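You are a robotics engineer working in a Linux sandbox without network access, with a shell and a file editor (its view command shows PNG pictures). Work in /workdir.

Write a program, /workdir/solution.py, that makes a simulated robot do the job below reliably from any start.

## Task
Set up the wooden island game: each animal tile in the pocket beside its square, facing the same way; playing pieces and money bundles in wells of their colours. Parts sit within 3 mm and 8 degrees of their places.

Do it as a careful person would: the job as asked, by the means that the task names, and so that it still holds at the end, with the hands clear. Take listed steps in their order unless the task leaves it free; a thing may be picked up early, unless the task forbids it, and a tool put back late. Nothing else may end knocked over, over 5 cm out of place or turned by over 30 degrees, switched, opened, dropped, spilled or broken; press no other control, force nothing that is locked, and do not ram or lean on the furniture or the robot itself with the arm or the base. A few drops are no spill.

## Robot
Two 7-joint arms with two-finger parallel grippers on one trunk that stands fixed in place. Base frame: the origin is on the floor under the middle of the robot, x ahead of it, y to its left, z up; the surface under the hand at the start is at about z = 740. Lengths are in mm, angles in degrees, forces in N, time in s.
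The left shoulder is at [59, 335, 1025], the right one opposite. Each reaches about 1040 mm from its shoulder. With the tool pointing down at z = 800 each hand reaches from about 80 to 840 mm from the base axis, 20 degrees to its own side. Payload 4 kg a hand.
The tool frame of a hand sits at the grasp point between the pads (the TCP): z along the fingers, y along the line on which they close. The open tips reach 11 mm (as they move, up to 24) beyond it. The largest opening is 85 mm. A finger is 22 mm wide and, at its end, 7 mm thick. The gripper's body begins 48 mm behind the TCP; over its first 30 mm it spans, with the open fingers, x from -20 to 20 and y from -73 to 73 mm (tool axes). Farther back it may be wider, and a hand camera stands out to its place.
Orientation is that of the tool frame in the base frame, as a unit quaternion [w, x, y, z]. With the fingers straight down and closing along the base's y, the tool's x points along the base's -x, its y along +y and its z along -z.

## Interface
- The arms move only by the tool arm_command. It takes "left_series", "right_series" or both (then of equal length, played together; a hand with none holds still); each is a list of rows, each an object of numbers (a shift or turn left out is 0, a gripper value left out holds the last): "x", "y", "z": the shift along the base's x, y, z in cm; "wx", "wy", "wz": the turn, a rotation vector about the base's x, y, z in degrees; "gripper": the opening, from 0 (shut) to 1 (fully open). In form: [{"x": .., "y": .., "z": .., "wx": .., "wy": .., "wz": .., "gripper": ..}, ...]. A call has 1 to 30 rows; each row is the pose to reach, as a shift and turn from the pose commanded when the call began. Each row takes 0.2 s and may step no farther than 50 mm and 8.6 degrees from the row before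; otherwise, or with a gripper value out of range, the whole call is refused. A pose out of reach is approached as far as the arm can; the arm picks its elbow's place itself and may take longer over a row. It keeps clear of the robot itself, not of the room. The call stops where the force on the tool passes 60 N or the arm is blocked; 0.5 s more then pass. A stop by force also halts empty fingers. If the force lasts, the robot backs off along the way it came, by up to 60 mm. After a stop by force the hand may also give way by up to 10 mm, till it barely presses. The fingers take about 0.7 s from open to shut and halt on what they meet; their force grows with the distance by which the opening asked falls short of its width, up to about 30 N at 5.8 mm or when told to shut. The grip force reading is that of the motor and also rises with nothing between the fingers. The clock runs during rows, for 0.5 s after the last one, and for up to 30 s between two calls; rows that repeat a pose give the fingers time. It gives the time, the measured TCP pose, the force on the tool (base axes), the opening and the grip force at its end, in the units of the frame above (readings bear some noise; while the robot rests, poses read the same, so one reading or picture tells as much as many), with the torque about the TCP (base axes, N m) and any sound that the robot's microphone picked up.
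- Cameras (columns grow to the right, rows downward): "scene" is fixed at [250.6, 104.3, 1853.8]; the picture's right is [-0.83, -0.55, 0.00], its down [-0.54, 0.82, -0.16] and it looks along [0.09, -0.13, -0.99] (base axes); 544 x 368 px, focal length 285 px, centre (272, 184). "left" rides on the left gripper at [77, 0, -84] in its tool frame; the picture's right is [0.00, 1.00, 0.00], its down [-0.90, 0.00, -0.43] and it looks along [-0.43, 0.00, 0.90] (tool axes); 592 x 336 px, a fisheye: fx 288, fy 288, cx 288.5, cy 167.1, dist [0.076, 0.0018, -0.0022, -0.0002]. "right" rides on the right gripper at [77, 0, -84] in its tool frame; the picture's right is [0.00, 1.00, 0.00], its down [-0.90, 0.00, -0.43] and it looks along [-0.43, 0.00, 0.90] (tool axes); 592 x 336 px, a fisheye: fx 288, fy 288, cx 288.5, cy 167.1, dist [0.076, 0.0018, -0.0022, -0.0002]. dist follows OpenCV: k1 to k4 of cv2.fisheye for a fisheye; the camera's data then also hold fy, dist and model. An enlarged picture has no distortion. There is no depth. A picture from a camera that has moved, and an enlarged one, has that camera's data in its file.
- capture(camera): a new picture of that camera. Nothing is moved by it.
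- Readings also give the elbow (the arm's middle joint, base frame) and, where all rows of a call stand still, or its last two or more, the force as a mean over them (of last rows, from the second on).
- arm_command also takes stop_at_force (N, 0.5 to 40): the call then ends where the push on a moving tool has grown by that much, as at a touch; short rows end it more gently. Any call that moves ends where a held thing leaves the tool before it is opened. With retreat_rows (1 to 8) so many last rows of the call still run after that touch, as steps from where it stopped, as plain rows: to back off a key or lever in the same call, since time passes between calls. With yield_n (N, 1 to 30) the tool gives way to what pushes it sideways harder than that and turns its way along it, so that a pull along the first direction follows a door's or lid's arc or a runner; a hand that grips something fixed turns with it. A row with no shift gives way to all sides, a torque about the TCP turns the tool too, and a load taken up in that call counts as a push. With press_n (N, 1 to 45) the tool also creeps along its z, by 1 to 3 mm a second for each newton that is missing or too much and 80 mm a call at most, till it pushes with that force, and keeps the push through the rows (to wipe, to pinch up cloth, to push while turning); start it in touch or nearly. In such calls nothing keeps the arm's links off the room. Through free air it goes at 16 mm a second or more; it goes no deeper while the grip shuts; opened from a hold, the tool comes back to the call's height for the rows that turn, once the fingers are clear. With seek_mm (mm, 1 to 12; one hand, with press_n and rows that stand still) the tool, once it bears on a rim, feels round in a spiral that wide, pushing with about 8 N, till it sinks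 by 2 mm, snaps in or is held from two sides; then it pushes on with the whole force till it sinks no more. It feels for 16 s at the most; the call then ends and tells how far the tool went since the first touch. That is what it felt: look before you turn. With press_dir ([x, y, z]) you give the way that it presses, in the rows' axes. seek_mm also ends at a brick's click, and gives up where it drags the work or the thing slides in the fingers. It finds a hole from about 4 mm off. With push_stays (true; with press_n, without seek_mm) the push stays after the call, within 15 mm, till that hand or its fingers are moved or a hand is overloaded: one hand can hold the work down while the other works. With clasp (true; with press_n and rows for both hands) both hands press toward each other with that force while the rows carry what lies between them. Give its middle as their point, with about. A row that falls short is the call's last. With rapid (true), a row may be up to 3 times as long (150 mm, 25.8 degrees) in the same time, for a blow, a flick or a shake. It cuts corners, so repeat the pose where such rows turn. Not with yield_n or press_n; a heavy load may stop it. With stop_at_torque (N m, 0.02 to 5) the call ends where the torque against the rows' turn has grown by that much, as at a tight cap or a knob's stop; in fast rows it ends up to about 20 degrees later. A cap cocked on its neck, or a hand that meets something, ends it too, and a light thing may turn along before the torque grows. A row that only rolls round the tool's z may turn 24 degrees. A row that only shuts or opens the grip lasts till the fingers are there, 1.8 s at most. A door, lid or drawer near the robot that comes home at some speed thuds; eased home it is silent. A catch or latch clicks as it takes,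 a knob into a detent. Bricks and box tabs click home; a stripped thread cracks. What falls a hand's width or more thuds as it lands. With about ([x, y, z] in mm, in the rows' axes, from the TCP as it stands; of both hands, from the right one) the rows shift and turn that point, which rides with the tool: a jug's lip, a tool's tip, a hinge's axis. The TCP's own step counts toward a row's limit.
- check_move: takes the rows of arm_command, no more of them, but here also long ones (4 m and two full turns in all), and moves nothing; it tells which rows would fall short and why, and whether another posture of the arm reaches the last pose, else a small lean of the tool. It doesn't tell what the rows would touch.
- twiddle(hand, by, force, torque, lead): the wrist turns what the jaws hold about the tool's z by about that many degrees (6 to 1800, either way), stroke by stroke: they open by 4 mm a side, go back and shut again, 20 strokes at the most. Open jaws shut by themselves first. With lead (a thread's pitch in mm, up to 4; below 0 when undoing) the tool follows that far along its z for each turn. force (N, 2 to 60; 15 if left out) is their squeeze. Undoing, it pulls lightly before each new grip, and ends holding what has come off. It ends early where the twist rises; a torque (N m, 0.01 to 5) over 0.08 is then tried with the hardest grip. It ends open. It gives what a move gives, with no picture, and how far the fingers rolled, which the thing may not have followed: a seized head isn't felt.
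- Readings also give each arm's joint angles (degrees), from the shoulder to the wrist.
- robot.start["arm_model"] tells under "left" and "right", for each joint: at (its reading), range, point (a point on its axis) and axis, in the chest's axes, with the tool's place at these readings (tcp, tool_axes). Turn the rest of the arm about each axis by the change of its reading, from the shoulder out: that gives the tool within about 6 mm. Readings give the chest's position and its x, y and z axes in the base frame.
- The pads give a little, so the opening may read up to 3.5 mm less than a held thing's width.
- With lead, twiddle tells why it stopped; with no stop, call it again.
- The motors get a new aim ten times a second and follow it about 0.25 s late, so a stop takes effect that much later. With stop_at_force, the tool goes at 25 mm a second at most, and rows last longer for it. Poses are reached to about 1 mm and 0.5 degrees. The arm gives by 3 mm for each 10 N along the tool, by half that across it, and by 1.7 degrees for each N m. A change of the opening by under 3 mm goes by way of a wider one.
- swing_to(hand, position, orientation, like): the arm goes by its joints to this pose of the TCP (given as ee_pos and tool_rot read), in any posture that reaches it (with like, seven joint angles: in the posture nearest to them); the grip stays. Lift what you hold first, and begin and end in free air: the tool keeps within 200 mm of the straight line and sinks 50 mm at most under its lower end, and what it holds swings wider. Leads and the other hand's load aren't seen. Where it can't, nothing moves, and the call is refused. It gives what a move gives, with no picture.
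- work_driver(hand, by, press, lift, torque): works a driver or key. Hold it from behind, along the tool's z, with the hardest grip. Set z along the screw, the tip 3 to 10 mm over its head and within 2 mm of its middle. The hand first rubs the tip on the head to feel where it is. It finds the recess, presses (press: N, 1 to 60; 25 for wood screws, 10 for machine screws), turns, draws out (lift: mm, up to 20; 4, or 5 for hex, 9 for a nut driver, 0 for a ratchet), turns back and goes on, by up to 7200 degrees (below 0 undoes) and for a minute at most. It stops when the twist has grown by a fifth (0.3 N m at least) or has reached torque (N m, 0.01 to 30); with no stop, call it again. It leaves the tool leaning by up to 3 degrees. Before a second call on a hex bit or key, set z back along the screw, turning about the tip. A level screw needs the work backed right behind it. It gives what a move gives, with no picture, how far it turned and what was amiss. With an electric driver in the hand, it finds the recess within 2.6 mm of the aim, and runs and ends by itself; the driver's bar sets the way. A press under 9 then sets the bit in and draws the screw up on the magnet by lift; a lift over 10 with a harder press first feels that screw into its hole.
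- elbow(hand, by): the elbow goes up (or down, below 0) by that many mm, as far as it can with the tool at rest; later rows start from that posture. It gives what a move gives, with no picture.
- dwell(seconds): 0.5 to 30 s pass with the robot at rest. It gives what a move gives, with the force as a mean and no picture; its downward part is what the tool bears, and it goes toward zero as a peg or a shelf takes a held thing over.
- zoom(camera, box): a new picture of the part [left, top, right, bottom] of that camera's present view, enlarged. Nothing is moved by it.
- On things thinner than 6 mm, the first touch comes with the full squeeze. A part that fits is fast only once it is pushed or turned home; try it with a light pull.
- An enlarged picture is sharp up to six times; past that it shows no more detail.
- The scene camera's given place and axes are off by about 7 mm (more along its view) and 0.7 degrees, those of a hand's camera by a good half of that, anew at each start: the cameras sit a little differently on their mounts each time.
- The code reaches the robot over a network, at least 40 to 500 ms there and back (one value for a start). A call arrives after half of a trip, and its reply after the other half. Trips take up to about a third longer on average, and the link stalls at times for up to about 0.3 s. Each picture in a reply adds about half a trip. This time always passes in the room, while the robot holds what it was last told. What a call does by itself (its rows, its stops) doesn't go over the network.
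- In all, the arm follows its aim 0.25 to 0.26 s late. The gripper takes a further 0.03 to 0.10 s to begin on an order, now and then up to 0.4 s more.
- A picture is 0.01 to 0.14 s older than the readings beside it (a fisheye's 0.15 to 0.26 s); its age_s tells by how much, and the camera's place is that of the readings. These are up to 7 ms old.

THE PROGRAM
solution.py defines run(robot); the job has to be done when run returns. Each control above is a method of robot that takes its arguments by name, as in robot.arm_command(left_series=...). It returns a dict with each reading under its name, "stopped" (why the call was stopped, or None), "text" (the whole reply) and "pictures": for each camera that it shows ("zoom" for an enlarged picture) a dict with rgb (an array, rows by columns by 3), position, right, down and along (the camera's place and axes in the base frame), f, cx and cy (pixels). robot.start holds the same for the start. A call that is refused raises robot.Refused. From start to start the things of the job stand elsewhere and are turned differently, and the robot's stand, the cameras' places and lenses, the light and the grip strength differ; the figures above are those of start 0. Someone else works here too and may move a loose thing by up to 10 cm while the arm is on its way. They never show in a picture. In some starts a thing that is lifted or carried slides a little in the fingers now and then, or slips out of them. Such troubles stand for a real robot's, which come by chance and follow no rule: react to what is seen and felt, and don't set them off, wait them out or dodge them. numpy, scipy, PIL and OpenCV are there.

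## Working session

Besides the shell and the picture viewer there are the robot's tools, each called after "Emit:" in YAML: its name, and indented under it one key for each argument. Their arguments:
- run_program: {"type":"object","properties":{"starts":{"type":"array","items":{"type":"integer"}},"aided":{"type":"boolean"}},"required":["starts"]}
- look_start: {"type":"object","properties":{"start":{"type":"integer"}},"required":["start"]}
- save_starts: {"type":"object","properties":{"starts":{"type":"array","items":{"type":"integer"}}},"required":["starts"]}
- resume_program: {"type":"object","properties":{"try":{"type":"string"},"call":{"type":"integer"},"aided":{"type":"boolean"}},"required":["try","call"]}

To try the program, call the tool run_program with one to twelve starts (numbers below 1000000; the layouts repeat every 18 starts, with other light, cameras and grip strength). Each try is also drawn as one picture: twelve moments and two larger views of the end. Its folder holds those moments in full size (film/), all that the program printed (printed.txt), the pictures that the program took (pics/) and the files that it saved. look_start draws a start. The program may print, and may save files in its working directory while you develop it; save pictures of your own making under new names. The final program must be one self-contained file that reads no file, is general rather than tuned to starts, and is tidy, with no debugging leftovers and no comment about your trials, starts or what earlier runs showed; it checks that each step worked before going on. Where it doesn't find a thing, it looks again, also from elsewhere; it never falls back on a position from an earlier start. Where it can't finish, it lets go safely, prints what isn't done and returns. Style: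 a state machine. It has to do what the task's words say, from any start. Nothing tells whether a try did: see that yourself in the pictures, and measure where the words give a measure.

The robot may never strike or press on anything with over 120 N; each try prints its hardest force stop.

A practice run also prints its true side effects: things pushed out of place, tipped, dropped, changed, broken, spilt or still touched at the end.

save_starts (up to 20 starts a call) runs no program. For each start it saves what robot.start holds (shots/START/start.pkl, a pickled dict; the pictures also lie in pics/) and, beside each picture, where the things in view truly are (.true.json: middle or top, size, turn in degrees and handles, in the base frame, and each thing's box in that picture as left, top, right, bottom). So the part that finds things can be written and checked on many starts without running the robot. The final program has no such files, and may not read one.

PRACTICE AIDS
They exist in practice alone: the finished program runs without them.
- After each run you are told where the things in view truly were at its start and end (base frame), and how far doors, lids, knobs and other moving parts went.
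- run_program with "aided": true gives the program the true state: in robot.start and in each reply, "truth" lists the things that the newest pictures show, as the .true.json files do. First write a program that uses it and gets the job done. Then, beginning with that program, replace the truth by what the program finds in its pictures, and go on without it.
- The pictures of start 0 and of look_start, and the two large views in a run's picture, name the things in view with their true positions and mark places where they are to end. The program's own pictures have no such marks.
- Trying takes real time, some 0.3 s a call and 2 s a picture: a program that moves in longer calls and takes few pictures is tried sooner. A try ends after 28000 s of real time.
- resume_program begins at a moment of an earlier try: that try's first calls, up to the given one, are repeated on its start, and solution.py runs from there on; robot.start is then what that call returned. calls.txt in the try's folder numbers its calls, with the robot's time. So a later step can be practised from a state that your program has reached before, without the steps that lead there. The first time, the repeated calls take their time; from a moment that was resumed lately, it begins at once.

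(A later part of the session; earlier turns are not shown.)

```bash
cd /workdir; wc -l src/*.py dev/*.py; cat mk.sh; ls runs | tail -30
```

```text
   226 src/a_model.py
   434 src/b_vision.py
   250 src/c_find.py
   181 src/d_arm.py
   373 src/e_plan.py
   409 src/f_job.py
    30 dev/cam.py
     6 dev/ed.py
    40 dev/lg.py
    14 dev/meas.py
    35 dev/sfm.py
    78 dev/shim.py
    31 dev/t1.py
    13 dev/t2.py
    49 dev/t3.py
    17 dev/t4.py
    15 dev/t5.py
     6 dev/t6.py
     6 dev/t7.py
    19 dev/t8.py
    23 dev/t9.py
     6 dev/v1.py
    37 dev/x1.py
    34 dev/x2.py
    34 dev/x3.py
    24 dev/x4.py
    72 dev/xbase.py
  2462 total
#!/bin/sh
# usage: mk.sh [extra dev files]
cd /workdir; cat src/a_model.py src/b_vision.py src/c_find.py src/d_arm.py src/e_plan.py src/f_job.py "$@" > solution.py; python3 -c "import solution"; rm -rf __pycache__
002_start1
003_start0
004_start0
005_start0
006_start0
007_start0
008_start0
009_start0
010_start0
010_start6
011_start10
011_start13
011_start15
011_start16
011_start3
011_start6
011_start7
011_start8
```

```bash
cd /workdir; cat src/a_model.py
```

```text
"""Set up the wooden island game.

The hand cameras are calibrated on the board's print. Then every tile, playing piece and money
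bundle is looked at, gripped, measured in the fingers, set into its place and looked at again.
The job runs as a state machine (class Job). Lengths are in mm and angles in degrees; a pose
is a 4 x 4 matrix in the base frame.
"""
import copy
import functools
import itertools
from dataclasses import dataclass, replace

import cv2
import numpy as np
from scipy import fft
from scipy.optimize import least_squares
from scipy.spatial.transform import Rotation

# ---------------------------------------------------------------------------------- geometry

UP = np.array([0.0, 0.0, 1.0])


def shift(x=0.0, y=0.0, z=0.0):
    pose = np.eye(4)
    pose[:3, 3] = x, y, z
    return pose


def turn(x=0.0, y=0.0, z=0.0):
    """The turn by a rotation vector in degrees."""
    pose = np.eye(4)
    pose[:3, :3] = cv2.Rodrigues(np.radians([float(x), float(y), float(z)]))[0]
    return pose


def twist(six):
    return shift(*six[:3]) @ turn(*six[3:])


def untwist(pose):
    return np.r_[pose[:3, 3], Rotation.from_matrix(pose[:3, :3]).as_rotvec(degrees=True)]


def inverse(pose):
    result = np.eye(4)
    result[:3, :3] = pose[:3, :3].T
    result[:3, 3] = -pose[:3, :3].T @ pose[:3, 3]
    return result


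def apply(pose, points):
    return np.asarray(points, float) @ pose[:3, :3].T + pose[:3, 3]


def unit(vectors):
    return vectors / (np.linalg.norm(vectors, axis=-1, keepdims=True) + 1e-12)


def wrap(angle):
    return (angle + 180.0) % 360.0 - 180.0


def bearing(vector):
    return float(np.degrees(np.arctan2(vector[1], vector[0])))


def angle_between(a, b):
    return float(np.degrees(np.arccos(np.clip(unit(a) @ unit(b), -1.0, 1.0))))


def flat_distance(a, b):
    return float(np.hypot(a[0] - b[0], a[1] - b[1]))


def level_pose(x, y, z, yaw=0.0):
    return shift(x, y, z) @ turn(z=yaw)


def raised(pose, by):
    return shift(z=by) @ pose


def box_corners(low, high):
    return np.array(list(itertools.product(*zip(low, high))), float)


def ring(count):
    angles = (np.arange(count) + 0.5) * 2 * np.pi / count
    return np.c_[np.cos(angles), np.sin(angles)]


# ---------------------------------------------------------------------------------- the game
# The board's frame lies in the middle of its top face, x across it and y along it. A part's frame
# lies in its middle; z points out of its printed face (or to a piece's head), and x to the top of
# a tile's picture or to a bundle's band.

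TABLE_GUESS = 740.0
BOARD = (320.0, 440.0, 16.0)
TRAY = (364.0, 150.0, 9.0)
BIN = (302.0, 226.0, 48.0)
HEAP = 40.0  # how far what is in a bin may stand over its rim
RECESS = 4.0
SIZE = {"tile": (54.0, 40.0, 13.0), "piece": (18.0, 18.0, 41.0), "bundle": (72.0, 36.0, 16.0)}
TILE_LABEL, SQUARE_LABEL, POCKET_TO_SQUARE = (46.7, 33.0), (41.3, 34.8), 54.7
FRAME, POCKET_TO_FRAME, MONEY_FRAME, RING = (110.0, 49.3), 24.0, (83.0, 47.3), 17.1
BAND, MEDALLION = (24.7, 33.3), (16.9, 11.3)
FACE = {"tile": (44, 31), "bundle": (68, 33)}  # the part of a printed face that is compared
FOOT, NECK, HEAD = (9.0, -9.2), (4.3, 6.5), (7.1, 13.3)  # a piece's radii, with their heights
WOOD, SEA, SAND, WHITE = (200, 160, 110), (130, 170, 195), (225, 200, 155), (250, 240, 220)

# name: place on the board (x, y, facing) and the colour that is printed around it
PLACES = {
    "orange carp tile": (-125, -70, 0, (237, 131, 72)),
    "green turtle tile": (-125, -8, 0, (95, 158, 96)),
    "blue whale tile": (-125, 54, 0, (90, 115, 182)),
    "purple squid tile": (-125, 116, 0, (134, 98, 162)),
    "pink moth tile": (-125, 178, 0, (232, 150, 165)),
    "grey heron tile": (0, -185, 90, (150, 145, 142)),
    "black hen tile": (0, 185, -90, (75, 72, 72)),
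    "yellow fish tile": (125, -178, 180, (231, 189, 59)),
    "teal starfish tile": (125, -116, 180, (76, 140, 138)),
    "red beetle tile": (125, -54, 180, (205, 83, 78)),
    "beige crab tile": (125, 8, 180, (208, 180, 144)),
    "brown snail tile": (125, 70, 180, (133, 96, 75)),
    "blue playing piece": (-129, -185, 0, (80, 110, 190)),
    "green playing piece": (-129, -141, 0, (100, 164, 101)),
    "yellow playing piece": (-85, -185, 0, (250, 212, 77)),
    "red playing piece": (-85, -141, 0, (208, 91, 84)),
    "green money bundle": (0, -81, 0, (152, 193, 154)),
    "pink money bundle": (0, -27, 0, (234, 167, 191)),
    "purple money bundle": (0, 27, 0, (173, 147, 205)),
    "blue money bundle": (0, 81, 0, (160, 176, 220)),
}

# name: hue and its tolerance, least and greatest saturation (under white light)
PAINT = {
    "blue playing piece": (222, 20, 0.38, 1.0),
    "green playing piece": (112, 50, 0.33, 1.0),
    "yellow playing piece": (49, 11, 0.64, 1.0),
    "red playing piece": (1, 15, 0.56, 1.0),
    "green money bundle": (135, 32, 0.13, 0.6),
    "pink money bundle": (325, 22, 0.16, 0.7),
    "purple money bundle": (266, 21, 0.18, 0.7),
    "blue money bundle": (222, 20, 0.22, 0.7),
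}


def kind_of(name):
    return name.split()[-1]


def names_of(kind):
    return [name for name in PLACES if kind_of(name) == kind]


def size_of(name):
    return np.array(SIZE[kind_of(name)])


def corners_of(name, margin=0.0):
    half = size_of(name) / 2 + margin
    return box_corners(-half, half)


def solids_of(name, pose, margin=0.0):
    """Sets of points whose hulls together hold a part."""
    if kind_of(name) != "piece":
        return [apply(pose, corners_of(name, margin))]
    disc = lambda radius, z: np.c_[(radius + margin) * ring(16), np.full(16, z)]
    head = [disc(HEAD[0] * np.cos(angle), HEAD[1] + (HEAD[0] + margin) * np.sin(angle))
            for angle in np.radians([-60, -30, 0, 30, 60, 90])]
    body = [disc(FOOT[0], -SIZE["piece"][2] / 2), disc(*FOOT), disc(*NECK)]
    return [apply(pose, np.vstack(body)), apply(pose, np.vstack(head))]


def place_on_board(name):
    """The middle of a part's recess, level with the board's top."""
    x, y, facing, _ = PLACES[name]
    return level_pose(x, y, 0.0, facing)


def seat_on_board(name):
    """The pose of a part that sits in its recess."""
    return place_on_board(name) @ shift(z=size_of(name)[2] / 2 - RECESS)


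def square_on_board(name):
    return place_on_board(name) @ shift(x=POCKET_TO_SQUARE)


# The gripper, in the tool frame: its fingertips' reach and the boxes that hold it.

def tip_reach(gap):
    return float(np.interp(gap, [0, 18, 30, 40, 50, 60, 72, 85],
                           [24.0, 24.1, 23.5, 22.6, 21.0, 18.8, 15.4, 10.8]))


def finger_boxes(gap):
    tip, inner = tip_reach(gap), gap / 2
    finger = [((-11, inner, tip - 38), (11, inner + 7.5, tip)),
              ((-8, inner, tip - 38), (8, inner + 10, tip - 4)),
              ((-9, inner, tip - 38), (9, inner + 13, tip - 11)),
              ((-14, inner, tip - 50), (14, inner + 22, tip - 34)),
              ((-20, inner - 3, -70), (20, inner + 32, tip - 42)),
              ((-14, 0, -92), (14, min(75, inner + 43), tip - 62))]
    other = [((low[0], -high[1], low[2]), (high[0], -low[1], high[2])) for low, high in finger]
    return finger + other + [((-20, -30, -80), (20, 30, -48))]


WRIST_BOXES = [((-39, -43, -145), (39, 43, -78)), ((-48, -50, -360), (70, 50, -143)),
               ((62, -17, -118), (102, 17, -76))]


def box_surface(low, high, step):
    axes = [np.linspace(a, b, int((b - a) / step) + 2) for a, b in zip(low, high)]
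    points = np.array(list(itertools.product(*axes)))
    return points[(np.isclose(points, low) | np.isclose(points, high)).any(1)]


@functools.lru_cache(maxsize=None)
def hand_points(gap):
    return np.vstack([box_surface(*box, 8.0) for box in finger_boxes(gap)]
                     + [box_surface(*box, 22.0) for box in WRIST_BOXES])
```

```bash
cd /workdir; cat src/e_plan.py
```

```text
# ---------------------------------------------------------------------------------- the table

class Relief:
    """A height map of the table top, in cells of 1 mm."""
    ORIGIN, SHAPE = np.array([-200, -900]), (1400, 1800)

    def __init__(self, heights):
        self.heights = heights

    def cells(self, points):
        cells = np.int32(np.round(np.asarray(points)[..., :2] - self.ORIGIN))
        return np.clip(cells, 0, np.array(self.SHAPE) - 1)

    def add(self, points, top=None):
        """Enter the outline of these points, as high as the highest of them or as top."""
        cells = self.cells(points)
        low, high = cells.min(0), cells.max(0) + 1
        mask = cv2.fillConvexPoly(np.zeros(high - low, np.uint8), cv2.convexHull((cells - low)[:, ::-1]), 1) > 0
        window = self.heights[low[0]:high[0], low[1]:high[1]]
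        window[mask] = np.maximum(window[mask], points[:, 2].max()) if top is None else top

    def under(self, points):
        cells = self.cells(points)
        return self.heights[cells[..., 0], cells[..., 1]]

    def widened(self, by):
        return Relief(cv2.dilate(self.heights, cv2.getStructuringElement(cv2.MORPH_ELLIPSE, (2 * by + 1,) * 2)))

    def clearance(self, pose, points):
        points = apply(pose, points)
        return float((points[:, 2] - self.under(points)).min())


def slab(pose, size, margin=0.0):
    """The corners of a box that has this pose at the middle of its top."""
    half = np.array(size[:2]) / 2 + margin
    return apply(pose, box_corners((*-half, -size[2]), (*half, 0.0)))


class Table:
    """What is known about the board, the trays, the bins and the parts."""

    def __init__(self, board, views):
        self.board, self.level = board, board[2, 3] - BOARD[2]
        self.faces, self.face_merits = read_squares(views, board), {}
        self.print = np.exp(mosaic(views, board, BOARD[:2], 1.0)[0]) - 6
        self.parts, self.trays, self.bins = {}, [], []
        self.ground = self.map_ground()
        for found, size, outline, dark in ((self.trays, TRAY, np.subtract(TRAY, 8), True), (self.bins, BIN, BIN, False)):
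            inside = box_surface(*slab(shift(), size, -25)[[0, -1]], 20.0)
            for score, pose in find_outlines(views, shift(540, 0, self.level + size[2]), (860, 1500), outline, dark):
                if score > (0.6 if dark else 0.75) and self.ground.under(apply(pose, inside)).max() < self.level + 1:
                    found.append(pose)
                    self.ground = self.map_ground()

    def map_ground(self):
        ground = Relief(np.full(Relief.SHAPE, self.level, np.float32))
        ground.add(slab(self.board, BOARD))
        for pose in self.trays:
            ground.add(slab(pose, TRAY))
        for pose in self.bins:
            ground.add(slab(pose, BIN, 3))
            ground.add(slab(raised(pose, HEAP), BIN, -25))
        return ground

    def seat(self, name):
        return self.board @ seat_on_board(name)

    def on_board(self, pose, margin=0.0):
        return bool((np.abs(apply(inverse(self.board), pose[:3, 3])[:2]) < np.array(BOARD[:2]) / 2 + margin).all())

    def sight_board(self, view, hidden=(), afar=False):
        """The board's fit in this view, or None. The board is noted there, with what lies on it."""
        view, guess = view.without(self.solids() + list(hidden)), self.board
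        if afar:
            guess = spot_board([view], guess, (800, 800), range(-45, 46, 3))[1]
        fit = fit_board(view, guess)
        if fit:
            board = level_pose(*fit.pose[:2, 3], self.board[2, 3], bearing(fit.pose[:3, 0]))
            self.parts.update({name: board @ inverse(self.board) @ pose
                               for name, pose in self.parts.items() if self.on_board(pose)})
            self.board = board
            self.ground = self.map_ground()
        return fit

    def floors(self, point, reach):
        """The levels that a part can rest on within reach of a point."""
        levels = self.ground.under(point[:2] + np.vstack([[0, 0], reach * ring(12)]))
        return sorted({float(level) for level in levels if level < self.level + BIN[2] / 2})

    def relief(self, but=None):
        """The height map with all known parts but one."""
        relief = Relief(self.ground.heights.copy())
        for name, pose in self.parts.items():
            if name != but and kind_of(name) == "piece":
                for solid in solids_of(name, pose):
                    relief.add(solid)
            elif name != but:
                for cell in itertools.product((-1, 0, 1), repeat=2):
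                    relief.add(apply(pose, corners_of(name) * [1 / 3, 1 / 3, 1] + size_of(name) / 3 * [*cell, 0]))
        return relief

    def solids(self):
        return [solid for name, pose in self.parts.items() for solid in solids_of(name, pose, 1.0)]

    def explained(self, view, name, others):
        """The mask of what may have this part's colour and is known to be something else."""
        plane = np.array([[0, 1, (1 - BOARD[0]) / 2], [1, 0, (1 - BOARD[1]) / 2], [0, 0, 0], [0, 0, 1]])
        camera = np.array([[view.f, 0, view.centre[0], 0], [0, view.f, view.centre[1], 0], [0, 0, 1, 0]])
        printed = cv2.dilate(np.uint8(has_paint(self.print, name, 0.2)), np.ones((5, 5)))
        mask = cv2.warpPerspective(printed, camera @ inverse(view.pose) @ self.board @ plane, view.clear.shape[::-1])
        for pose in self.bins:
            view.paint(mask, slab(pose, BIN, 2), 1)
        for other, pose in others.items():
            if other != name and kind_of(other) != "piece":
                view.paint(mask, apply(pose, corners_of(other, 1.0)), 1)
        return mask > 0

    def find(self, view, wanted=None):
        """The fits of the parts that this view shows; the wanted one is looked for harder."""
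        height = min(float(self.ground.under(view.aim_on(self.level))) / 2 + self.level / 2 + 17, self.level + 25)
        tiles = {name: face for name, face in self.faces.items() if kind_of(name) == "tile"}
        squares = [(self.board @ square_on_board(name))[:3, 3] for name in tiles]
        found = find_faces(view, tiles, height, squares)
        for name in names_of("bundle") + names_of("piece"):
            others = {other: pose for other, pose in self.parts.items() if self.on_board(pose)}
            explained = self.explained(view, name, others | {other: fit.pose for other, fit in found.items()})
            if kind_of(name) == "piece":
                fit = find_piece(view, name, explained, self.floors, height)
            else:
                fit = find_bundle(view, name, explained, self.floors, height + 3)
                fit = fit and self.learn_face(view, name, fit)
            if fit:
                found[name] = fit
        for more in (4, 18) if wanted in self.faces else ():
            if wanted not in found:
                faces = tiles if wanted in tiles else {wanted: self.faces[wanted]}
                fit = find_faces(view, faces, height + more, squares).get(wanted)
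                if fit and (wanted in tiles or has_ground(view, wanted, fit.pose)):
                    found[wanted] = fit
        return found

    def learn_face(self, view, name, fit):
        """Keep the clearest picture of a bundle's face; a poorer fit is checked against that."""
        merit = fit.support ** 4 * fit.seen ** 2 * view.scale_at(fit.pose[:3, 3])
        if merit <= self.face_merits.get(name, 0.0):
            return fit_face(view, name, self.faces[name], fit.pose)
        self.faces[name], self.face_merits[name] = face_seen(view, name, fit.pose), merit
        return fit

    def track(self, view, name, guess):
        """The fit of a part that is thought to be near a pose, or None."""
        if kind_of(name) == "piece":
            guesses = [guess @ shift(x, y) for x, y in np.vstack([[0, 0], 2 * ring(6)])]
            return fit_piece(view, name, guesses, self.explained(view, name, {}), (1, 1, 0.1, 0.1, 0.1, 0))
        starts = [guess, raised(guess, -6)] + [guess @ shift(x, y) for x, y in 4 * ring(6)]
        return next(filter(None, (fit_face(view, name, self.faces[name], start, (5, 5, 5, 8, 8, 8)) for start in starts)), None)

    def track_held(self, view, name, guess):
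        """The fit of the part in the fingers, or None."""
        if kind_of(name) == "piece":
            return fit_held_piece(view, guess)
        return (self.track(view, name, guess)
                or find_faces(view, {name: self.faces[name]}, guess[2, 3] + size_of(name)[2] / 2).get(name))

    def seated(self, view, name):
        """Whether this view shows the part down in its recess."""
        board = self.sight_board(view, solids_of(name, self.seat(name), 3.0))
        if not board:
            return False
        seat = board.pose @ seat_on_board(name)
        if kind_of(name) == "piece":
            fit = fit_piece(view, name, [seat], self.explained(view, name, {}), (3, 3, 0.05, 0.05, 0.05, 0),
                            self.board[2, 3] + 1)
        else:
            fit = name in self.faces and fit_face(view, name, self.faces[name], seat, (3, 3, 3, 5, 5, 5))
        if not fit:
            return False
        errors = apply(inverse(seat) @ fit.pose, corners_of(name)) - corners_of(name)
        return bool(np.linalg.norm(errors.mean(0)[:2]) < 1.8 and np.abs(errors).max() < 2.5)


# ---------------------------------------------------------------------------------- planning

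@dataclass
class Grip:
    """The tool's pose in a part's frame, the part's width between the pads, and a cost."""
    tool: np.ndarray
    width: float
    cost: float


@dataclass
class Move:
    """One part's way from where it lies to a goal: its seat, or a spot to be gripped anew."""
    arm: Arm
    grip: Grip
    gap: float
    cost: float
    goal: np.ndarray = None
    final: bool = True


def grip_at(size, heading, pitch, corner, low, cost):
    """The grip on a box whose lowest fingertip corner is at corner along the heading, low over its base."""
    width = size[0 if heading % 180 else 1]
    tool = (turn(z=heading) @ shift(corner, 0, low - size[2] / 2) @ hand_pose(0, pitch)
            @ shift(11 if pitch >= 0 else -11, 0, -tip_reach(width - 1)))
    return Grip(tool, width, cost)


def is_lying(name, pose):
    return kind_of(name) == "piece" and abs(pose[2, 2]) < 0.7


def grips_on(name, pose):
    """The ways to hold a part that has this pose, such that it can be set down upright."""
    size = size_of(name)
    if is_lying(name, pose):
        return [grip_at(size, bearing(-pose[2, :2]), pitch, corner, 1.5, cost)
                for pitch, corner, cost in ((65, -1.8, 0.0), (50, -3.5, 1.5))]
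    piece, grips = kind_of(name) == "piece", []
    for heading, (pitch, corner, cost) in itertools.product(
            range(0, 360, 30 if piece else 90),
            ((0, -11, 0), (15, -7, 0.8), (-15, 7, 1.6), (30, -3, 2.2), (-30, 3, 4.0), (45, 0, 5.0))):
        room = 0.0 if piece else size[1 if heading % 180 else 0] / 2 - 11
        for slide, low in itertools.product({0.0, -room, room}, (4.3, 6.5) if piece else (4.5, 7.5)):
            grips.append(grip_at(size, heading, pitch, corner + slide, low, cost + abs(slide) / 9 + 2.5 * (low > 5)))
    return grips


def grips_on_lying(pose):
    """The ways to hold a lying piece from above, across its foot or from end to end."""
    level = turn(z=bearing(pose[2, :2]) + 180) @ turn(y=-90)
    grips = [grip_at(SIZE["piece"][::-1], heading, pitch, corner - 10 * np.cos(np.radians(heading)), 2.5, cost)
             for heading in (0, 90, 180, 270)
             for pitch, corner, cost in ((0, -11, 0), (15, -7, 0.8), (-15, 7, 1.6), (30, -3, 2.2))]
    return [replace(grip, tool=level @ grip.tool) for grip in grips]


def approach_of(tool):
    """The most upward way along which the open fingers clear what lies between them."""
    return unit(UP - tool[2, 1] * tool[:3, 1])


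class Planner:
    """Chooses the arm, the grip and, if need be, a spot on the way for one part."""

    def __init__(self, table, arms, name, doubts):
        self.table, self.arms, self.name, self.doubts = table, arms, name, doubts
        self.relief = table.relief(but=name)
        self.tight, self.roomy = self.relief.widened(1), self.relief.widened(5)

    def room_cost(self, tool, width, gap):
        """The cost of the hand's nearness to things at this pose and on the way in."""
        points = hand_points(round(gap))
        way_in = [shift(*back * approach_of(tool)) @ tool for back in (0, 12, 30)]
        if (self.tight.clearance(tool, hand_points(round(width))) < 0.1
                or min(self.tight.clearance(pose, points) for pose in way_in) < 0.1):
            return np.inf
        return 1.5 * (self.roomy.clearance(tool, points) < 0.1)

    def picks(self, pose, limit=np.inf, grips=None):
        """The possible ways to take the part from a pose, the cheapest first."""
        moves = []
        for grip in grips or grips_on(self.name, pose):
            if grip.cost > limit:
                continue
            tool = pose @ grip.tool
            gaps = [min(grip.width + 2 * margin, FULL_GAP) for margin in (6.5, 3.5)]
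            cost, gap = min((self.room_cost(tool, grip.width, gap) + 0.7 * rank, gap) for rank, gap in enumerate(gaps))
            for arm in self.arms if cost < np.inf else ():
                doubt = sum(weight for other, failed, weight in self.doubts
                            if other is arm and angle_between(failed[:3, 0], tool[:3, 0]) < 10)
                reach = flat_distance(arm.shoulder, tool[:3, 3]) / 500 + 0.8 * (not arm.hovers_over(tool))
                moves.append(Move(arm, grip, gap, grip.cost + cost + doubt + reach + arm.posture(tool)[1]))
        return sorted((move for move in moves if move.cost < np.inf), key=lambda move: move.cost)

    def put(self, pick, pose, goal):
        """The pick completed to a move that ends at the goal, or None."""
        start, options = pose @ pick.grip.tool, []
        if self.relief.clearance(goal, box_surface(*corners_of(self.name, -1.0)[[0, -1]], 6.0)) < -RECESS - 1:
            return None
        for yaw in range(0, 360, 30) if kind_of(self.name) == "piece" and goal[2, 2] > 0.9 else (0,):
            end = goal @ turn(z=yaw) @ pick.grip.tool
            cost = self.room_cost(end, pick.grip.width, pick.grip.width + 2 * LET_GO)
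            if cost < np.inf:
                cost += pick.arm.posture(end)[1] + abs(wrap(heading_of(end) - heading_of(start))) / 300
                options.append((cost, yaw, end))
        for cost, yaw, end in sorted(option for option in options if option[0] < np.inf):
            if pick.arm.spin(raised(start, 40), raised(end, 40)) is not None:
                return replace(pick, cost=pick.cost + cost, goal=goal @ turn(z=yaw))
        return None

    def direct(self, pose, limit=np.inf):
        """The cheapest move from a pose into the seat, or None."""
        best = None
        for pick in () if is_lying(self.name, pose) else self.picks(pose, limit):
            if pick.cost > (best.cost if best else limit):
                break
            move = self.put(pick, pose, self.table.seat(self.name))
            if move and move.cost < (best.cost if best else limit):
                best = move
        return best

    def spots(self):
        """Free, level places between the board, trays and bins; the middle ones first."""
        table = self.table
        rim = [slab(table.board, BOARD)] + [slab(pose, TRAY) for pose in table.trays] + [slab(pose, BIN) for pose in table.bins]
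        outline = cv2.convexHull(np.float32(np.vstack(rim)[:, :2]))
        around = np.vstack([radius * ring(24) for radius in np.arange(4, size_of(self.name)[0] / 2 + 26, 7)])
        spots = []
        for spot in itertools.product(range(260, 800, 25), range(-500, 501, 25)):
            heights = self.relief.under(spot + around)
            if np.ptp(heights) < 1 and heights[0] < table.level + TRAY[2] + 1 and cv2.pointPolygonTest(outline, spot, True) > 30:
                spots.append(shift(*spot, heights[0] + size_of(self.name)[2] / 2))
        spots.sort(key=lambda spot: flat_distance(spot[:3, 3], (420, 0)))
        return [spot for index, spot in enumerate(spots)
                if all(flat_distance(spot[:3, 3], other[:3, 3]) > 30 for other in spots[:index])][:40]

    def relay(self, pose, limit):
        """The cheapest move to a spot from which the part can go into its seat, or None."""
        picks, options = self.picks(pose), []
        yaws = (0,) if kind_of(self.name) == "piece" else range(0, 360, 90)
        for spot, yaw in itertools.product(self.spots(), yaws):
            goal = spot @ turn(z=yaw)
            first = next(filter(None, (self.put(pick, pose, goal) for pick in picks[:8] if pick.cost < limit)), None)
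            second = first and self.direct(goal, min(limit - first.cost, 7.0))
            if second:
                limit = first.cost + second.cost
                options.append(replace(first, cost=limit, final=False))
                if len(options) > 2 or limit < picks[0].cost + 2.5:
                    break
        return options[-1] if options else None

    def shunt(self, pose):
        """The move that takes a lying piece, as it lies, to a spot where it can be stood up; or None."""
        picks = self.picks(pose, grips=grips_on_lying(pose))[:6]
        for spot, yaw in itertools.product(self.spots()[:12], (0, 45, -45, 90, -90, 135, -135, 180)):
            goal = (raised(spot, FOOT[0] - size_of(self.name)[2] / 2) @ turn(z=bearing(pose[:3, 2]) + yaw)
                    @ turn(y=90) @ turn(z=-bearing(-pose[2, :2])))
            first = next(filter(None, (self.put(pick, pose, goal) for pick in picks)), None)
            second = first and next(filter(None, (self.put(pick, goal, spot) for pick in self.picks(goal))), None)
            if second and second.cost < 5:
                return replace(first, final=False)
        return None

    def aside(self, move, pose):
        """The move that takes a held part from this pose to the nearest free spot, or None."""
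        spots = sorted(self.spots(), key=lambda spot: flat_distance(spot[:3, 3], pose[:3, 3]))
        yaw = 0.0 if kind_of(self.name) == "piece" else bearing(pose[:3, 0])
        found = next(filter(None, (self.put(move, pose, spot @ turn(z=yaw)) for spot in spots)), None)
        return found and replace(found, final=False)

    def plan(self):
        pose = self.table.parts[self.name]
        move = self.direct(pose)
        if move and move.cost < 7:
            return move
        move = self.relay(pose, move.cost - 3 if move else np.inf) or move
        return move or (self.shunt(pose) if is_lying(self.name, pose) else None)


def next_probe(misses):
    """How far a recess most likely lies from where it is seen, after misses at these offsets."""
    grid = 0.25 * (np.indices((25, 25)).reshape(2, -1).T - 12)
    near = lambda spot: np.linalg.norm(grid - spot, axis=1) < 0.7
    belief = np.exp(-np.linalg.norm(grid, axis=1) / 0.6)
    for miss in misses:
        belief[near(miss)] *= 0.2
    return max(grid, key=lambda spot: belief[near(spot)].sum())
```

```bash
cd /workdir; cat src/f_job.py
```

```text
# ---------------------------------------------------------------------------------- the job

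class GiveUp(Exception):
    """The job cannot go on."""


class Job:
    """The state machine: each state does one step, checks it and returns the next state."""
    TRIES, PROBES, REVIEWS = 8, 10, 3

    def __init__(self, robot):
        self.robot = robot
        self.arms = [Arm(robot, "right"), Arm(robot, "left")]
        self.arm = self.table = self.name = self.move = None
        self.held = None  # the pose of the held part in the tool's frame
        self.views, self.parked, self.done = [], set(), set()
        self.touches = []  # the tool's poses where the held part did not go into its recess
        self.tries = dict.fromkeys(PLACES, 0)
        self.doubts = {name: [] for name in PLACES}
        self.searches = self.reviews = self.detours = 0
        self.stopping = False

    def run(self):
        state = self.survey
        while state:
            try:
                state = state()
            except (GiveUp, self.robot.Refused) as trouble:
                print("Stopped:", trouble)
                state, self.stopping = None if self.stopping else self.finish, True
        for name in PLACES:
            if name not in self.done:
                print(f"Not done: the {name} was not seen in its place.")

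    # Getting about

    @property
    def level(self):
        return self.table.level if self.table else TABLE_GUESS

    @property
    def carried(self):
        return self.arm.pose @ self.held

    def rise(self, arm):
        return arm.aim[2, 3] > self.level + 150 or arm.move(arm.above(arm.aim, self.level + 160))

    def park(self, arm):
        if arm not in self.parked and self.rise(arm):
            side = -arm.mirror[1]
            if any(arm.swing(shift(x, 520 * side, self.level + 280) @ hand_pose(30 * side)) for x in (350, 420)):
                self.parked.add(arm)
        return arm in self.parked

    def way_to(self, arm, end, margin):
        """Rows up, across and down to a pose, no higher than is needed; None if out of reach."""
        start, points = arm.aim, hand_points(round(arm.gap))
        spin = arm.spin(raised(start, 30), raised(end, 30))
        if spin is None:
            return None
        if self.held is not None:
            points = np.vstack([points, apply(self.held, box_surface(*corners_of(self.name)[[0, -1]], 8.0))])
        if any(name not in self.table.parts for name in names_of("piece")):
            margin += SIZE["piece"][2]
        relief = self.table.relief(but=self.name if self.held is not None else None).widened(10)
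        z = margin + max(pose[2, 3] - relief.clearance(pose, points) for pose in [start] + steps(start, end, 12, spin))
        up, over = arm.above(start, z), arm.above(end, z)
        return steps(start, up, 25) + [up] + steps(up, over, 45, spin) + [over] + steps(over, end, 20) + [end]

    def go(self, arm, pose):
        """Bring an empty hand to a pose, with the other one out of the way; tells whether it got there."""
        joints, strain = arm.posture(pose)
        if strain == np.inf or not all(self.park(other) for other in self.arms if other is not arm):
            return False
        self.arm = arm
        self.parked.discard(arm)
        if self.table and np.abs(joints - arm.joints).max() < 30:
            way = self.way_to(arm, pose, 12)
            if way and arm.follow(way, FULL_GAP):
                return True
        high = arm.above(pose, self.level + 160)
        return (self.rise(arm) and arm.swing(high)
                and (np.allclose(high, pose) and arm.gap > 80 or arm.move(pose, FULL_GAP, rest=1)))

    def look_at(self, point, distance, headings=(0,), pitches=(25, 12, 40, 0), radius=None, arm=None):
        """A view of a point from the first of the viewpoints that an arm gets to, or None."""
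        nearest = sorted(self.arms, key=lambda other: flat_distance(other.shoulder, point) - 150 * (other is self.arm))
        for arm in [arm] if arm else nearest:
            for pose in arm.viewpoints(point, distance, headings, pitches)[:3]:
                if self.go(arm, pose):
                    return arm.look(point if radius else None, radius)
        return None

    def sees_part(self, view, harder=True):
        """Note where this view shows parts; tells whether the present one is among them."""
        parts, found = self.table.parts, self.table.find(view, self.name if harder else None)
        for name, fit in found.items():
            near = name not in parts or flat_distance(parts[name][:3, 3], fit.pose[:3, 3]) < 120
            if name not in self.done and (near or name == self.name or kind_of(name) != "piece"):
                parts[name] = fit.pose
        return self.name in found

    def sees_seated(self, view):
        """Whether the view shows the present part in its seat; if so, it is done."""
        if self.table.seated(view, self.name):
            self.table.parts[self.name] = self.table.seat(self.name)
            self.done.add(self.name)
        return self.name in self.done

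    def lost_hold(self):
        return self.arm.gap < self.move.grip.width - SQUEEZE + 2.5

    # The states: taking stock

    def survey(self):
        """Photograph the whole table from above."""
        for arm in self.arms:
            side = -arm.mirror[1]
            for x, y in ((330, 450), (650, 450), (650, 150), (330, 150)):
                pitches = (25, 12, 40) if x > 400 else (12, 0)
                view = self.look_at((x, y * side, self.level), 410, (20 * side * self.searches,), pitches, arm=arm)
                if view:
                    self.views.append((arm, view))
        return self.calibrate

    def calibrate(self):
        """Find the board, and on its print the cameras' places and colour casts."""
        views = [view for _, view in self.views]
        score, board = spot_board(views, shift(500, 0, self.level + BOARD[2]), (1000, 1300), range(-180, 180, 4))
        cameras = {arm: score > 0.15 and self.sightings(arm, board) for arm in self.arms[::-1]}
        if not all(cameras.values()):
            self.searches += 1
            if self.searches > 2:
                raise GiveUp("the cameras could not be calibrated on the board")
            self.views.clear()
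            return self.survey
        results = [calibrate(sightings)[:2] for sightings in cameras.values()]
        board = results[0][1] @ twist(untwist(inverse(results[0][1]) @ results[1][1]) / 2)
        for (arm, sightings), (mount, seen) in zip(cameras.items(), results):
            arm.allow_for(Errors(board @ inverse(seen), mount, white_of(sightings, seen)))
            self.views += [(arm, view) for view, _ in sightings]
        for arm, view in self.views:
            view.correct(arm.errors)
        self.table = Table(board, [view for _, view in self.views])
        return self.take_stock

    def sightings(self, arm, board):
        """Views of the board from several sides that agree with each other, with their fits; or None."""
        side, sightings = -arm.mirror[1], []
        for heading, pitch, distance in ((-95, 10, 250), (-20, 42, 270), (50, 8, 230), (0, 20, 300), (-60, 30, 300)):
            view = self.look_at(board[:3, 3] + [0, 40 * side, 0], distance,
                                [(heading + more) * side for more in (0, -15, 15)], (pitch, pitch + 8), 260, arm)
            fit = view and fit_board(view, spot_board([view], board, (640, 640), (-3, 0, 3))[1], loose=True)
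            if fit:
                sightings.append((view, fit))
            if len(sightings) >= 3 and calibrate(sightings)[2] < 0.7:
                return sightings
        return None

    def take_stock(self):
        """Find the parts in the pictures taken so far."""
        best = {}
        for _, view in self.views:
            for name, fit in self.table.find(view).items():
                merit = fit.support * fit.seen * view.scale_at(fit.pose[:3, 3]) ** 0.2
                if merit > best.get(name, 0.0):
                    best[name], self.table.parts[name] = merit, fit.pose
        self.views.clear()
        return self.choose

    def choose(self):
        """Take the next part: what lies loose on the board, then tiles, pieces and bundles, the nearest first."""
        def rank(name):
            pose, delay = self.table.parts.get(name), max(self.tries[name] - 3, 0)
            if pose is None:
                return list(SIZE).index(kind_of(name)) + delay, np.inf
            way = flat_distance(pose[:3, 3], self.arm.pose[:3, 3]) + flat_distance(pose[:3, 3], self.arm.shoulder)
            return (-1 if self.table.on_board(pose) else list(SIZE).index(kind_of(name))) + delay, way

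        waiting = [name for name in PLACES if name not in self.done and self.tries[name] < self.TRIES]
        if not waiting:
            return self.review
        self.name = min(waiting, key=rank)
        self.tries[self.name] += 1
        return self.approach if self.name in self.table.parts else self.search

    def find_again(self):
        """Look around the place where the part was last known."""
        point = np.r_[self.table.parts.pop(self.name)[:2, 3], self.level + 20]
        for distance, headings in ((230, (heading_of(self.arm.aim), 0, 40, -40)), (290, (70, -70, 110, -110)),
                                   (180, (0, 180, 140, -140))):
            view = self.look_at(point, distance, headings, (12, 25, 0, 40), 0.65 * distance)
            if view and self.sees_part(view):
                return self.choose
        return self.search

    def search(self):
        """Look over the table for a part that is missing, from new viewpoints each time."""
        self.searches += 1
        offset, headings = 60 * ring(5)[2 * self.searches % 5], np.roll([0, 50, -50], self.searches)
        for index, y in enumerate(np.array([450, 225, 0, -225, -450]) * -self.arm.mirror[1]):
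            for x in (330, 530, 740)[::-1 if index % 2 else 1]:
                view = self.look_at(np.r_[np.add((x, y), offset), self.level], 330, headings)
                if view:
                    self.table.faces = read_squares([view], self.table.board) | self.table.faces
                    if self.sees_part(view):
                        return self.approach
        self.tries[self.name] += 1
        return self.choose

    # The states: moving one part

    def approach(self):
        """Hover over the part, look closely, and settle on the move."""
        table, name = self.table, self.name
        for _ in range(4):
            pose = table.parts[name]
            move = Planner(table, self.arms, name, self.doubts[name]).plan()
            if not move:
                self.tries[name] = max(self.tries[name], 4)
                return self.find_again
            tool = pose @ move.grip.tool
            hover = raised(tool, 55)
            hover = move.arm.above(hover, hover[2, 3] + 14 - table.relief().widened(8).clearance(hover, hand_points(85)))
            if not self.go(move.arm, hover):
                self.doubts[name].append((move.arm, tool, 10.0))
                continue
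            view = move.arm.look(pose[:3, 3], 95)
            if flat_distance(pose[:3, 3], table.seat(name)[:3, 3]) < 15 and self.sees_seated(view):
                return self.choose
            if not self.sees_part(view, harder=False):
                fit = table.track(view, name, pose)
                if not fit:
                    return self.find_again
                table.parts[name] = fit.pose
            self.move = Planner(table, [move.arm], name, self.doubts[name]).plan()
            if self.move and move.arm.hovers_over(table.parts[name] @ self.move.grip.tool):
                return self.grip
        return self.choose

    def grip(self):
        """Go down around the part, close on it and check its width."""
        arm, move, pose = self.arm, self.move, self.table.parts[self.name]
        tool = pose @ move.grip.tool
        ready, hover = shift(*(size_of(self.name)[2] + 6) * approach_of(tool)) @ tool, arm.aim
        down = arm.move(ready, move.gap, 20, rest=3) and arm.move(arm.allowing(tool), length=4, rest=1, stop_at_force=4)
        if down:
            if np.linalg.norm(arm.pose[:3, 3] - tool[:3, 3]) > 1.2:
                arm.move(arm.allowing(tool), rest=1, stop_at_force=4)
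            arm.set_gap(move.grip.width - SQUEEZE)
            if -4.5 < arm.gap - move.grip.width < 2.5:
                self.held, self.touches, self.detours = inverse(arm.pose) @ pose, [], 0
                self.held[1, 3] = 0.0
                return self.carry
        gone = down and self.lost_hold()
        if not gone:
            self.doubts[self.name].append((arm, tool, 1.0))
        arm.set_gap(move.gap)
        arm.follow(steps(arm.aim, ready) + steps(ready, hover))
        return self.find_again if gone else self.choose

    def carry(self):
        """Bring the part to just over its goal."""
        arm = self.arm
        end = raised(self.move.goal @ inverse(self.held), 20)
        way = self.way_to(arm, end, 14)
        if way and arm.can_follow(way):
            arrived = arm.follow(way)
        else:
            arrived = (self.rise(arm) and not self.lost_hold() and arm.swing(arm.above(end, self.level + 160))
                       and not self.lost_hold() and arm.move(end, length=25, rest=1))
        self.table.parts[self.name] = self.carried
        if self.lost_hold():
            return self.recover
        if arrived:
            return self.align
        self.detours += 1
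        return self.carry if self.detours < 2 else self.set_aside

    def align(self):
        """Measure the part in the fingers against the board."""
        table, name = self.table, self.name
        view = self.arm.look(self.carried[:3, 3], 85)
        if self.lost_hold():
            return self.recover
        fit = table.track_held(view, name, self.carried)
        if fit:
            self.held = inverse(self.arm.pose) @ fit.pose
        if self.move.final:
            if not fit and name in table.faces:
                return self.set_aside
            board = table.sight_board(view, solids_of(name, self.carried, 2.0))
            if not board:
                return self.find_board
            self.move.goal = board.pose @ seat_on_board(name)
        if kind_of(name) == "piece":
            self.move.goal = self.move.goal @ turn(z=untwist(inverse(self.move.goal) @ self.carried)[5])
        return self.insert if self.move.final else self.set_down

    def find_board(self):
        """The board does not show where it was: look for it from higher up."""
        arm, table = self.arm, self.table
        self.detours += 1
        if self.detours > 3 or not arm.move(arm.above(arm.aim, self.level + 130 + 40 * self.detours)):
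            return self.recover if self.lost_hold() else self.set_aside
        before = table.board
        if table.sight_board(arm.look(table.board[:3, 3], 300), solids_of(self.name, self.carried, 2.0), afar=True):
            self.move.goal = table.board @ inverse(before) @ self.move.goal
            return self.carry
        return self.find_board

    def insert(self):
        """Lower the part gently, and tell by the depth whether it went into its recess."""
        arm, goal = self.arm, self.move.goal
        offsets = [(tool @ self.held - goal)[:3, 3] for tool in self.touches]
        rim = max([RECESS] + [offset[2] for offset in offsets])
        probe = next_probe([offset[:2] for offset in offsets if offset[2] > rim - RECESS / 2])
        over = shift(*probe, rim + 5) @ goal @ inverse(self.held)
        if not arm.swing(over, keep_posture=True) and not arm.move(over, length=10, rest=2):
            return self.recover if self.lost_hold() else self.set_aside
        arm.move(raised(arm.aim, -RECESS - 11), length=1.0, stop_at_force=3)
        self.table.parts[self.name] = self.carried
        if self.lost_hold():
            return self.recover
        if self.carried[2, 3] - goal[2, 3] < rim - RECESS / 2:
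            return self.release
        self.touches.append(arm.pose)
        arm.move(raised(arm.aim, 12), length=6, rest=1)
        return self.align if len(self.touches) < self.PROBES else self.set_aside

    def set_aside(self):
        """The part cannot go to its goal as it is held: choose a free spot, or else what lies below."""
        self.move.final = False
        self.doubts[self.name].append((self.arm, self.arm.pose, 1.0))
        move = self.detours < 6 and Planner(self.table, [self.arm], self.name, []).aside(self.move, self.carried)
        self.detours += 3
        if move:
            self.move = move
            return self.carry
        return self.put_below

    def put_below(self):
        """Make what lies right below the part its goal."""
        drop = self.table.relief(but=self.name).clearance(self.carried, corners_of(self.name))
        self.move.goal, self.move.final = raised(self.carried, -drop), False
        return self.set_down

    def set_down(self):
        """Lower the part until it rests."""
        arm = self.arm
        end = self.move.goal @ inverse(self.held)
        if arm.move(raised(end, 8), length=20, rest=1):
            arm.move(arm.allowing(raised(end, -12)), length=1.0, stop_at_force=2.5)
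        self.tries[self.name] -= 0.5
        return self.release

    def release(self):
        """Let go and draw back."""
        arm = self.arm
        self.table.parts[self.name], self.held = self.carried, None
        arm.set_gap(self.move.grip.width + 2 * LET_GO)
        arm.move(raised(arm.aim, size_of(self.name)[2] + 8), length=10)
        if self.stopping:
            return self.finish
        return self.inspect if self.move.final else self.choose

    def inspect(self):
        """See that the part sits in its recess."""
        self.arm.move(raised(self.arm.aim, 18), FULL_GAP, 6)
        self.sees_seated(self.arm.look(self.table.seat(self.name)[:3, 3], 80))
        return self.choose

    def recover(self):
        """The part has left the fingers: lift and open them, then look where it went."""
        self.table.parts[self.name], self.held = self.carried, None
        self.arm.move(self.arm.above(self.arm.aim, self.level + 110))
        self.arm.set_gap(FULL_GAP)
        return self.find_again

    # The states: the end

    def review(self):
        """Look over the board once more; a part that is not seen in its seat is taken up again."""
        table, unseen = self.table, set(self.done)
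        self.reviews += 1
        side = -self.arm.mirror[1]
        for name in sorted(unseen, key=lambda name: -side * table.seat(name)[1, 3]):
            for distance, headings in ((185, (0, 40, -40)), (150, (90, -90)), (150, (-40, 40, 0))):
                view = name in unseen and self.look_at(table.seat(name)[:3, 3], distance, headings, (0, 12, 25), 0.65 * distance)
                if view and (table.sight_board(view) or table.sight_board(view, afar=True)):
                    unseen -= {other for other in unseen if view.shows(apply(table.seat(other), corners_of(other))) > 0.99
                               and table.seated(view, other)}
        self.done -= unseen
        for name in unseen:
            self.tries[name] = min(self.tries[name], 3)
        return self.choose if unseen and self.reviews < self.REVIEWS else self.finish

    def finish(self):
        """Put down what is held and take the hands clear."""
        self.stopping = True
        if self.held is not None:
            return self.put_below
        for arm in self.arms:
            self.park(arm)
        return None


def run(robot):
    Job(robot).run()
```

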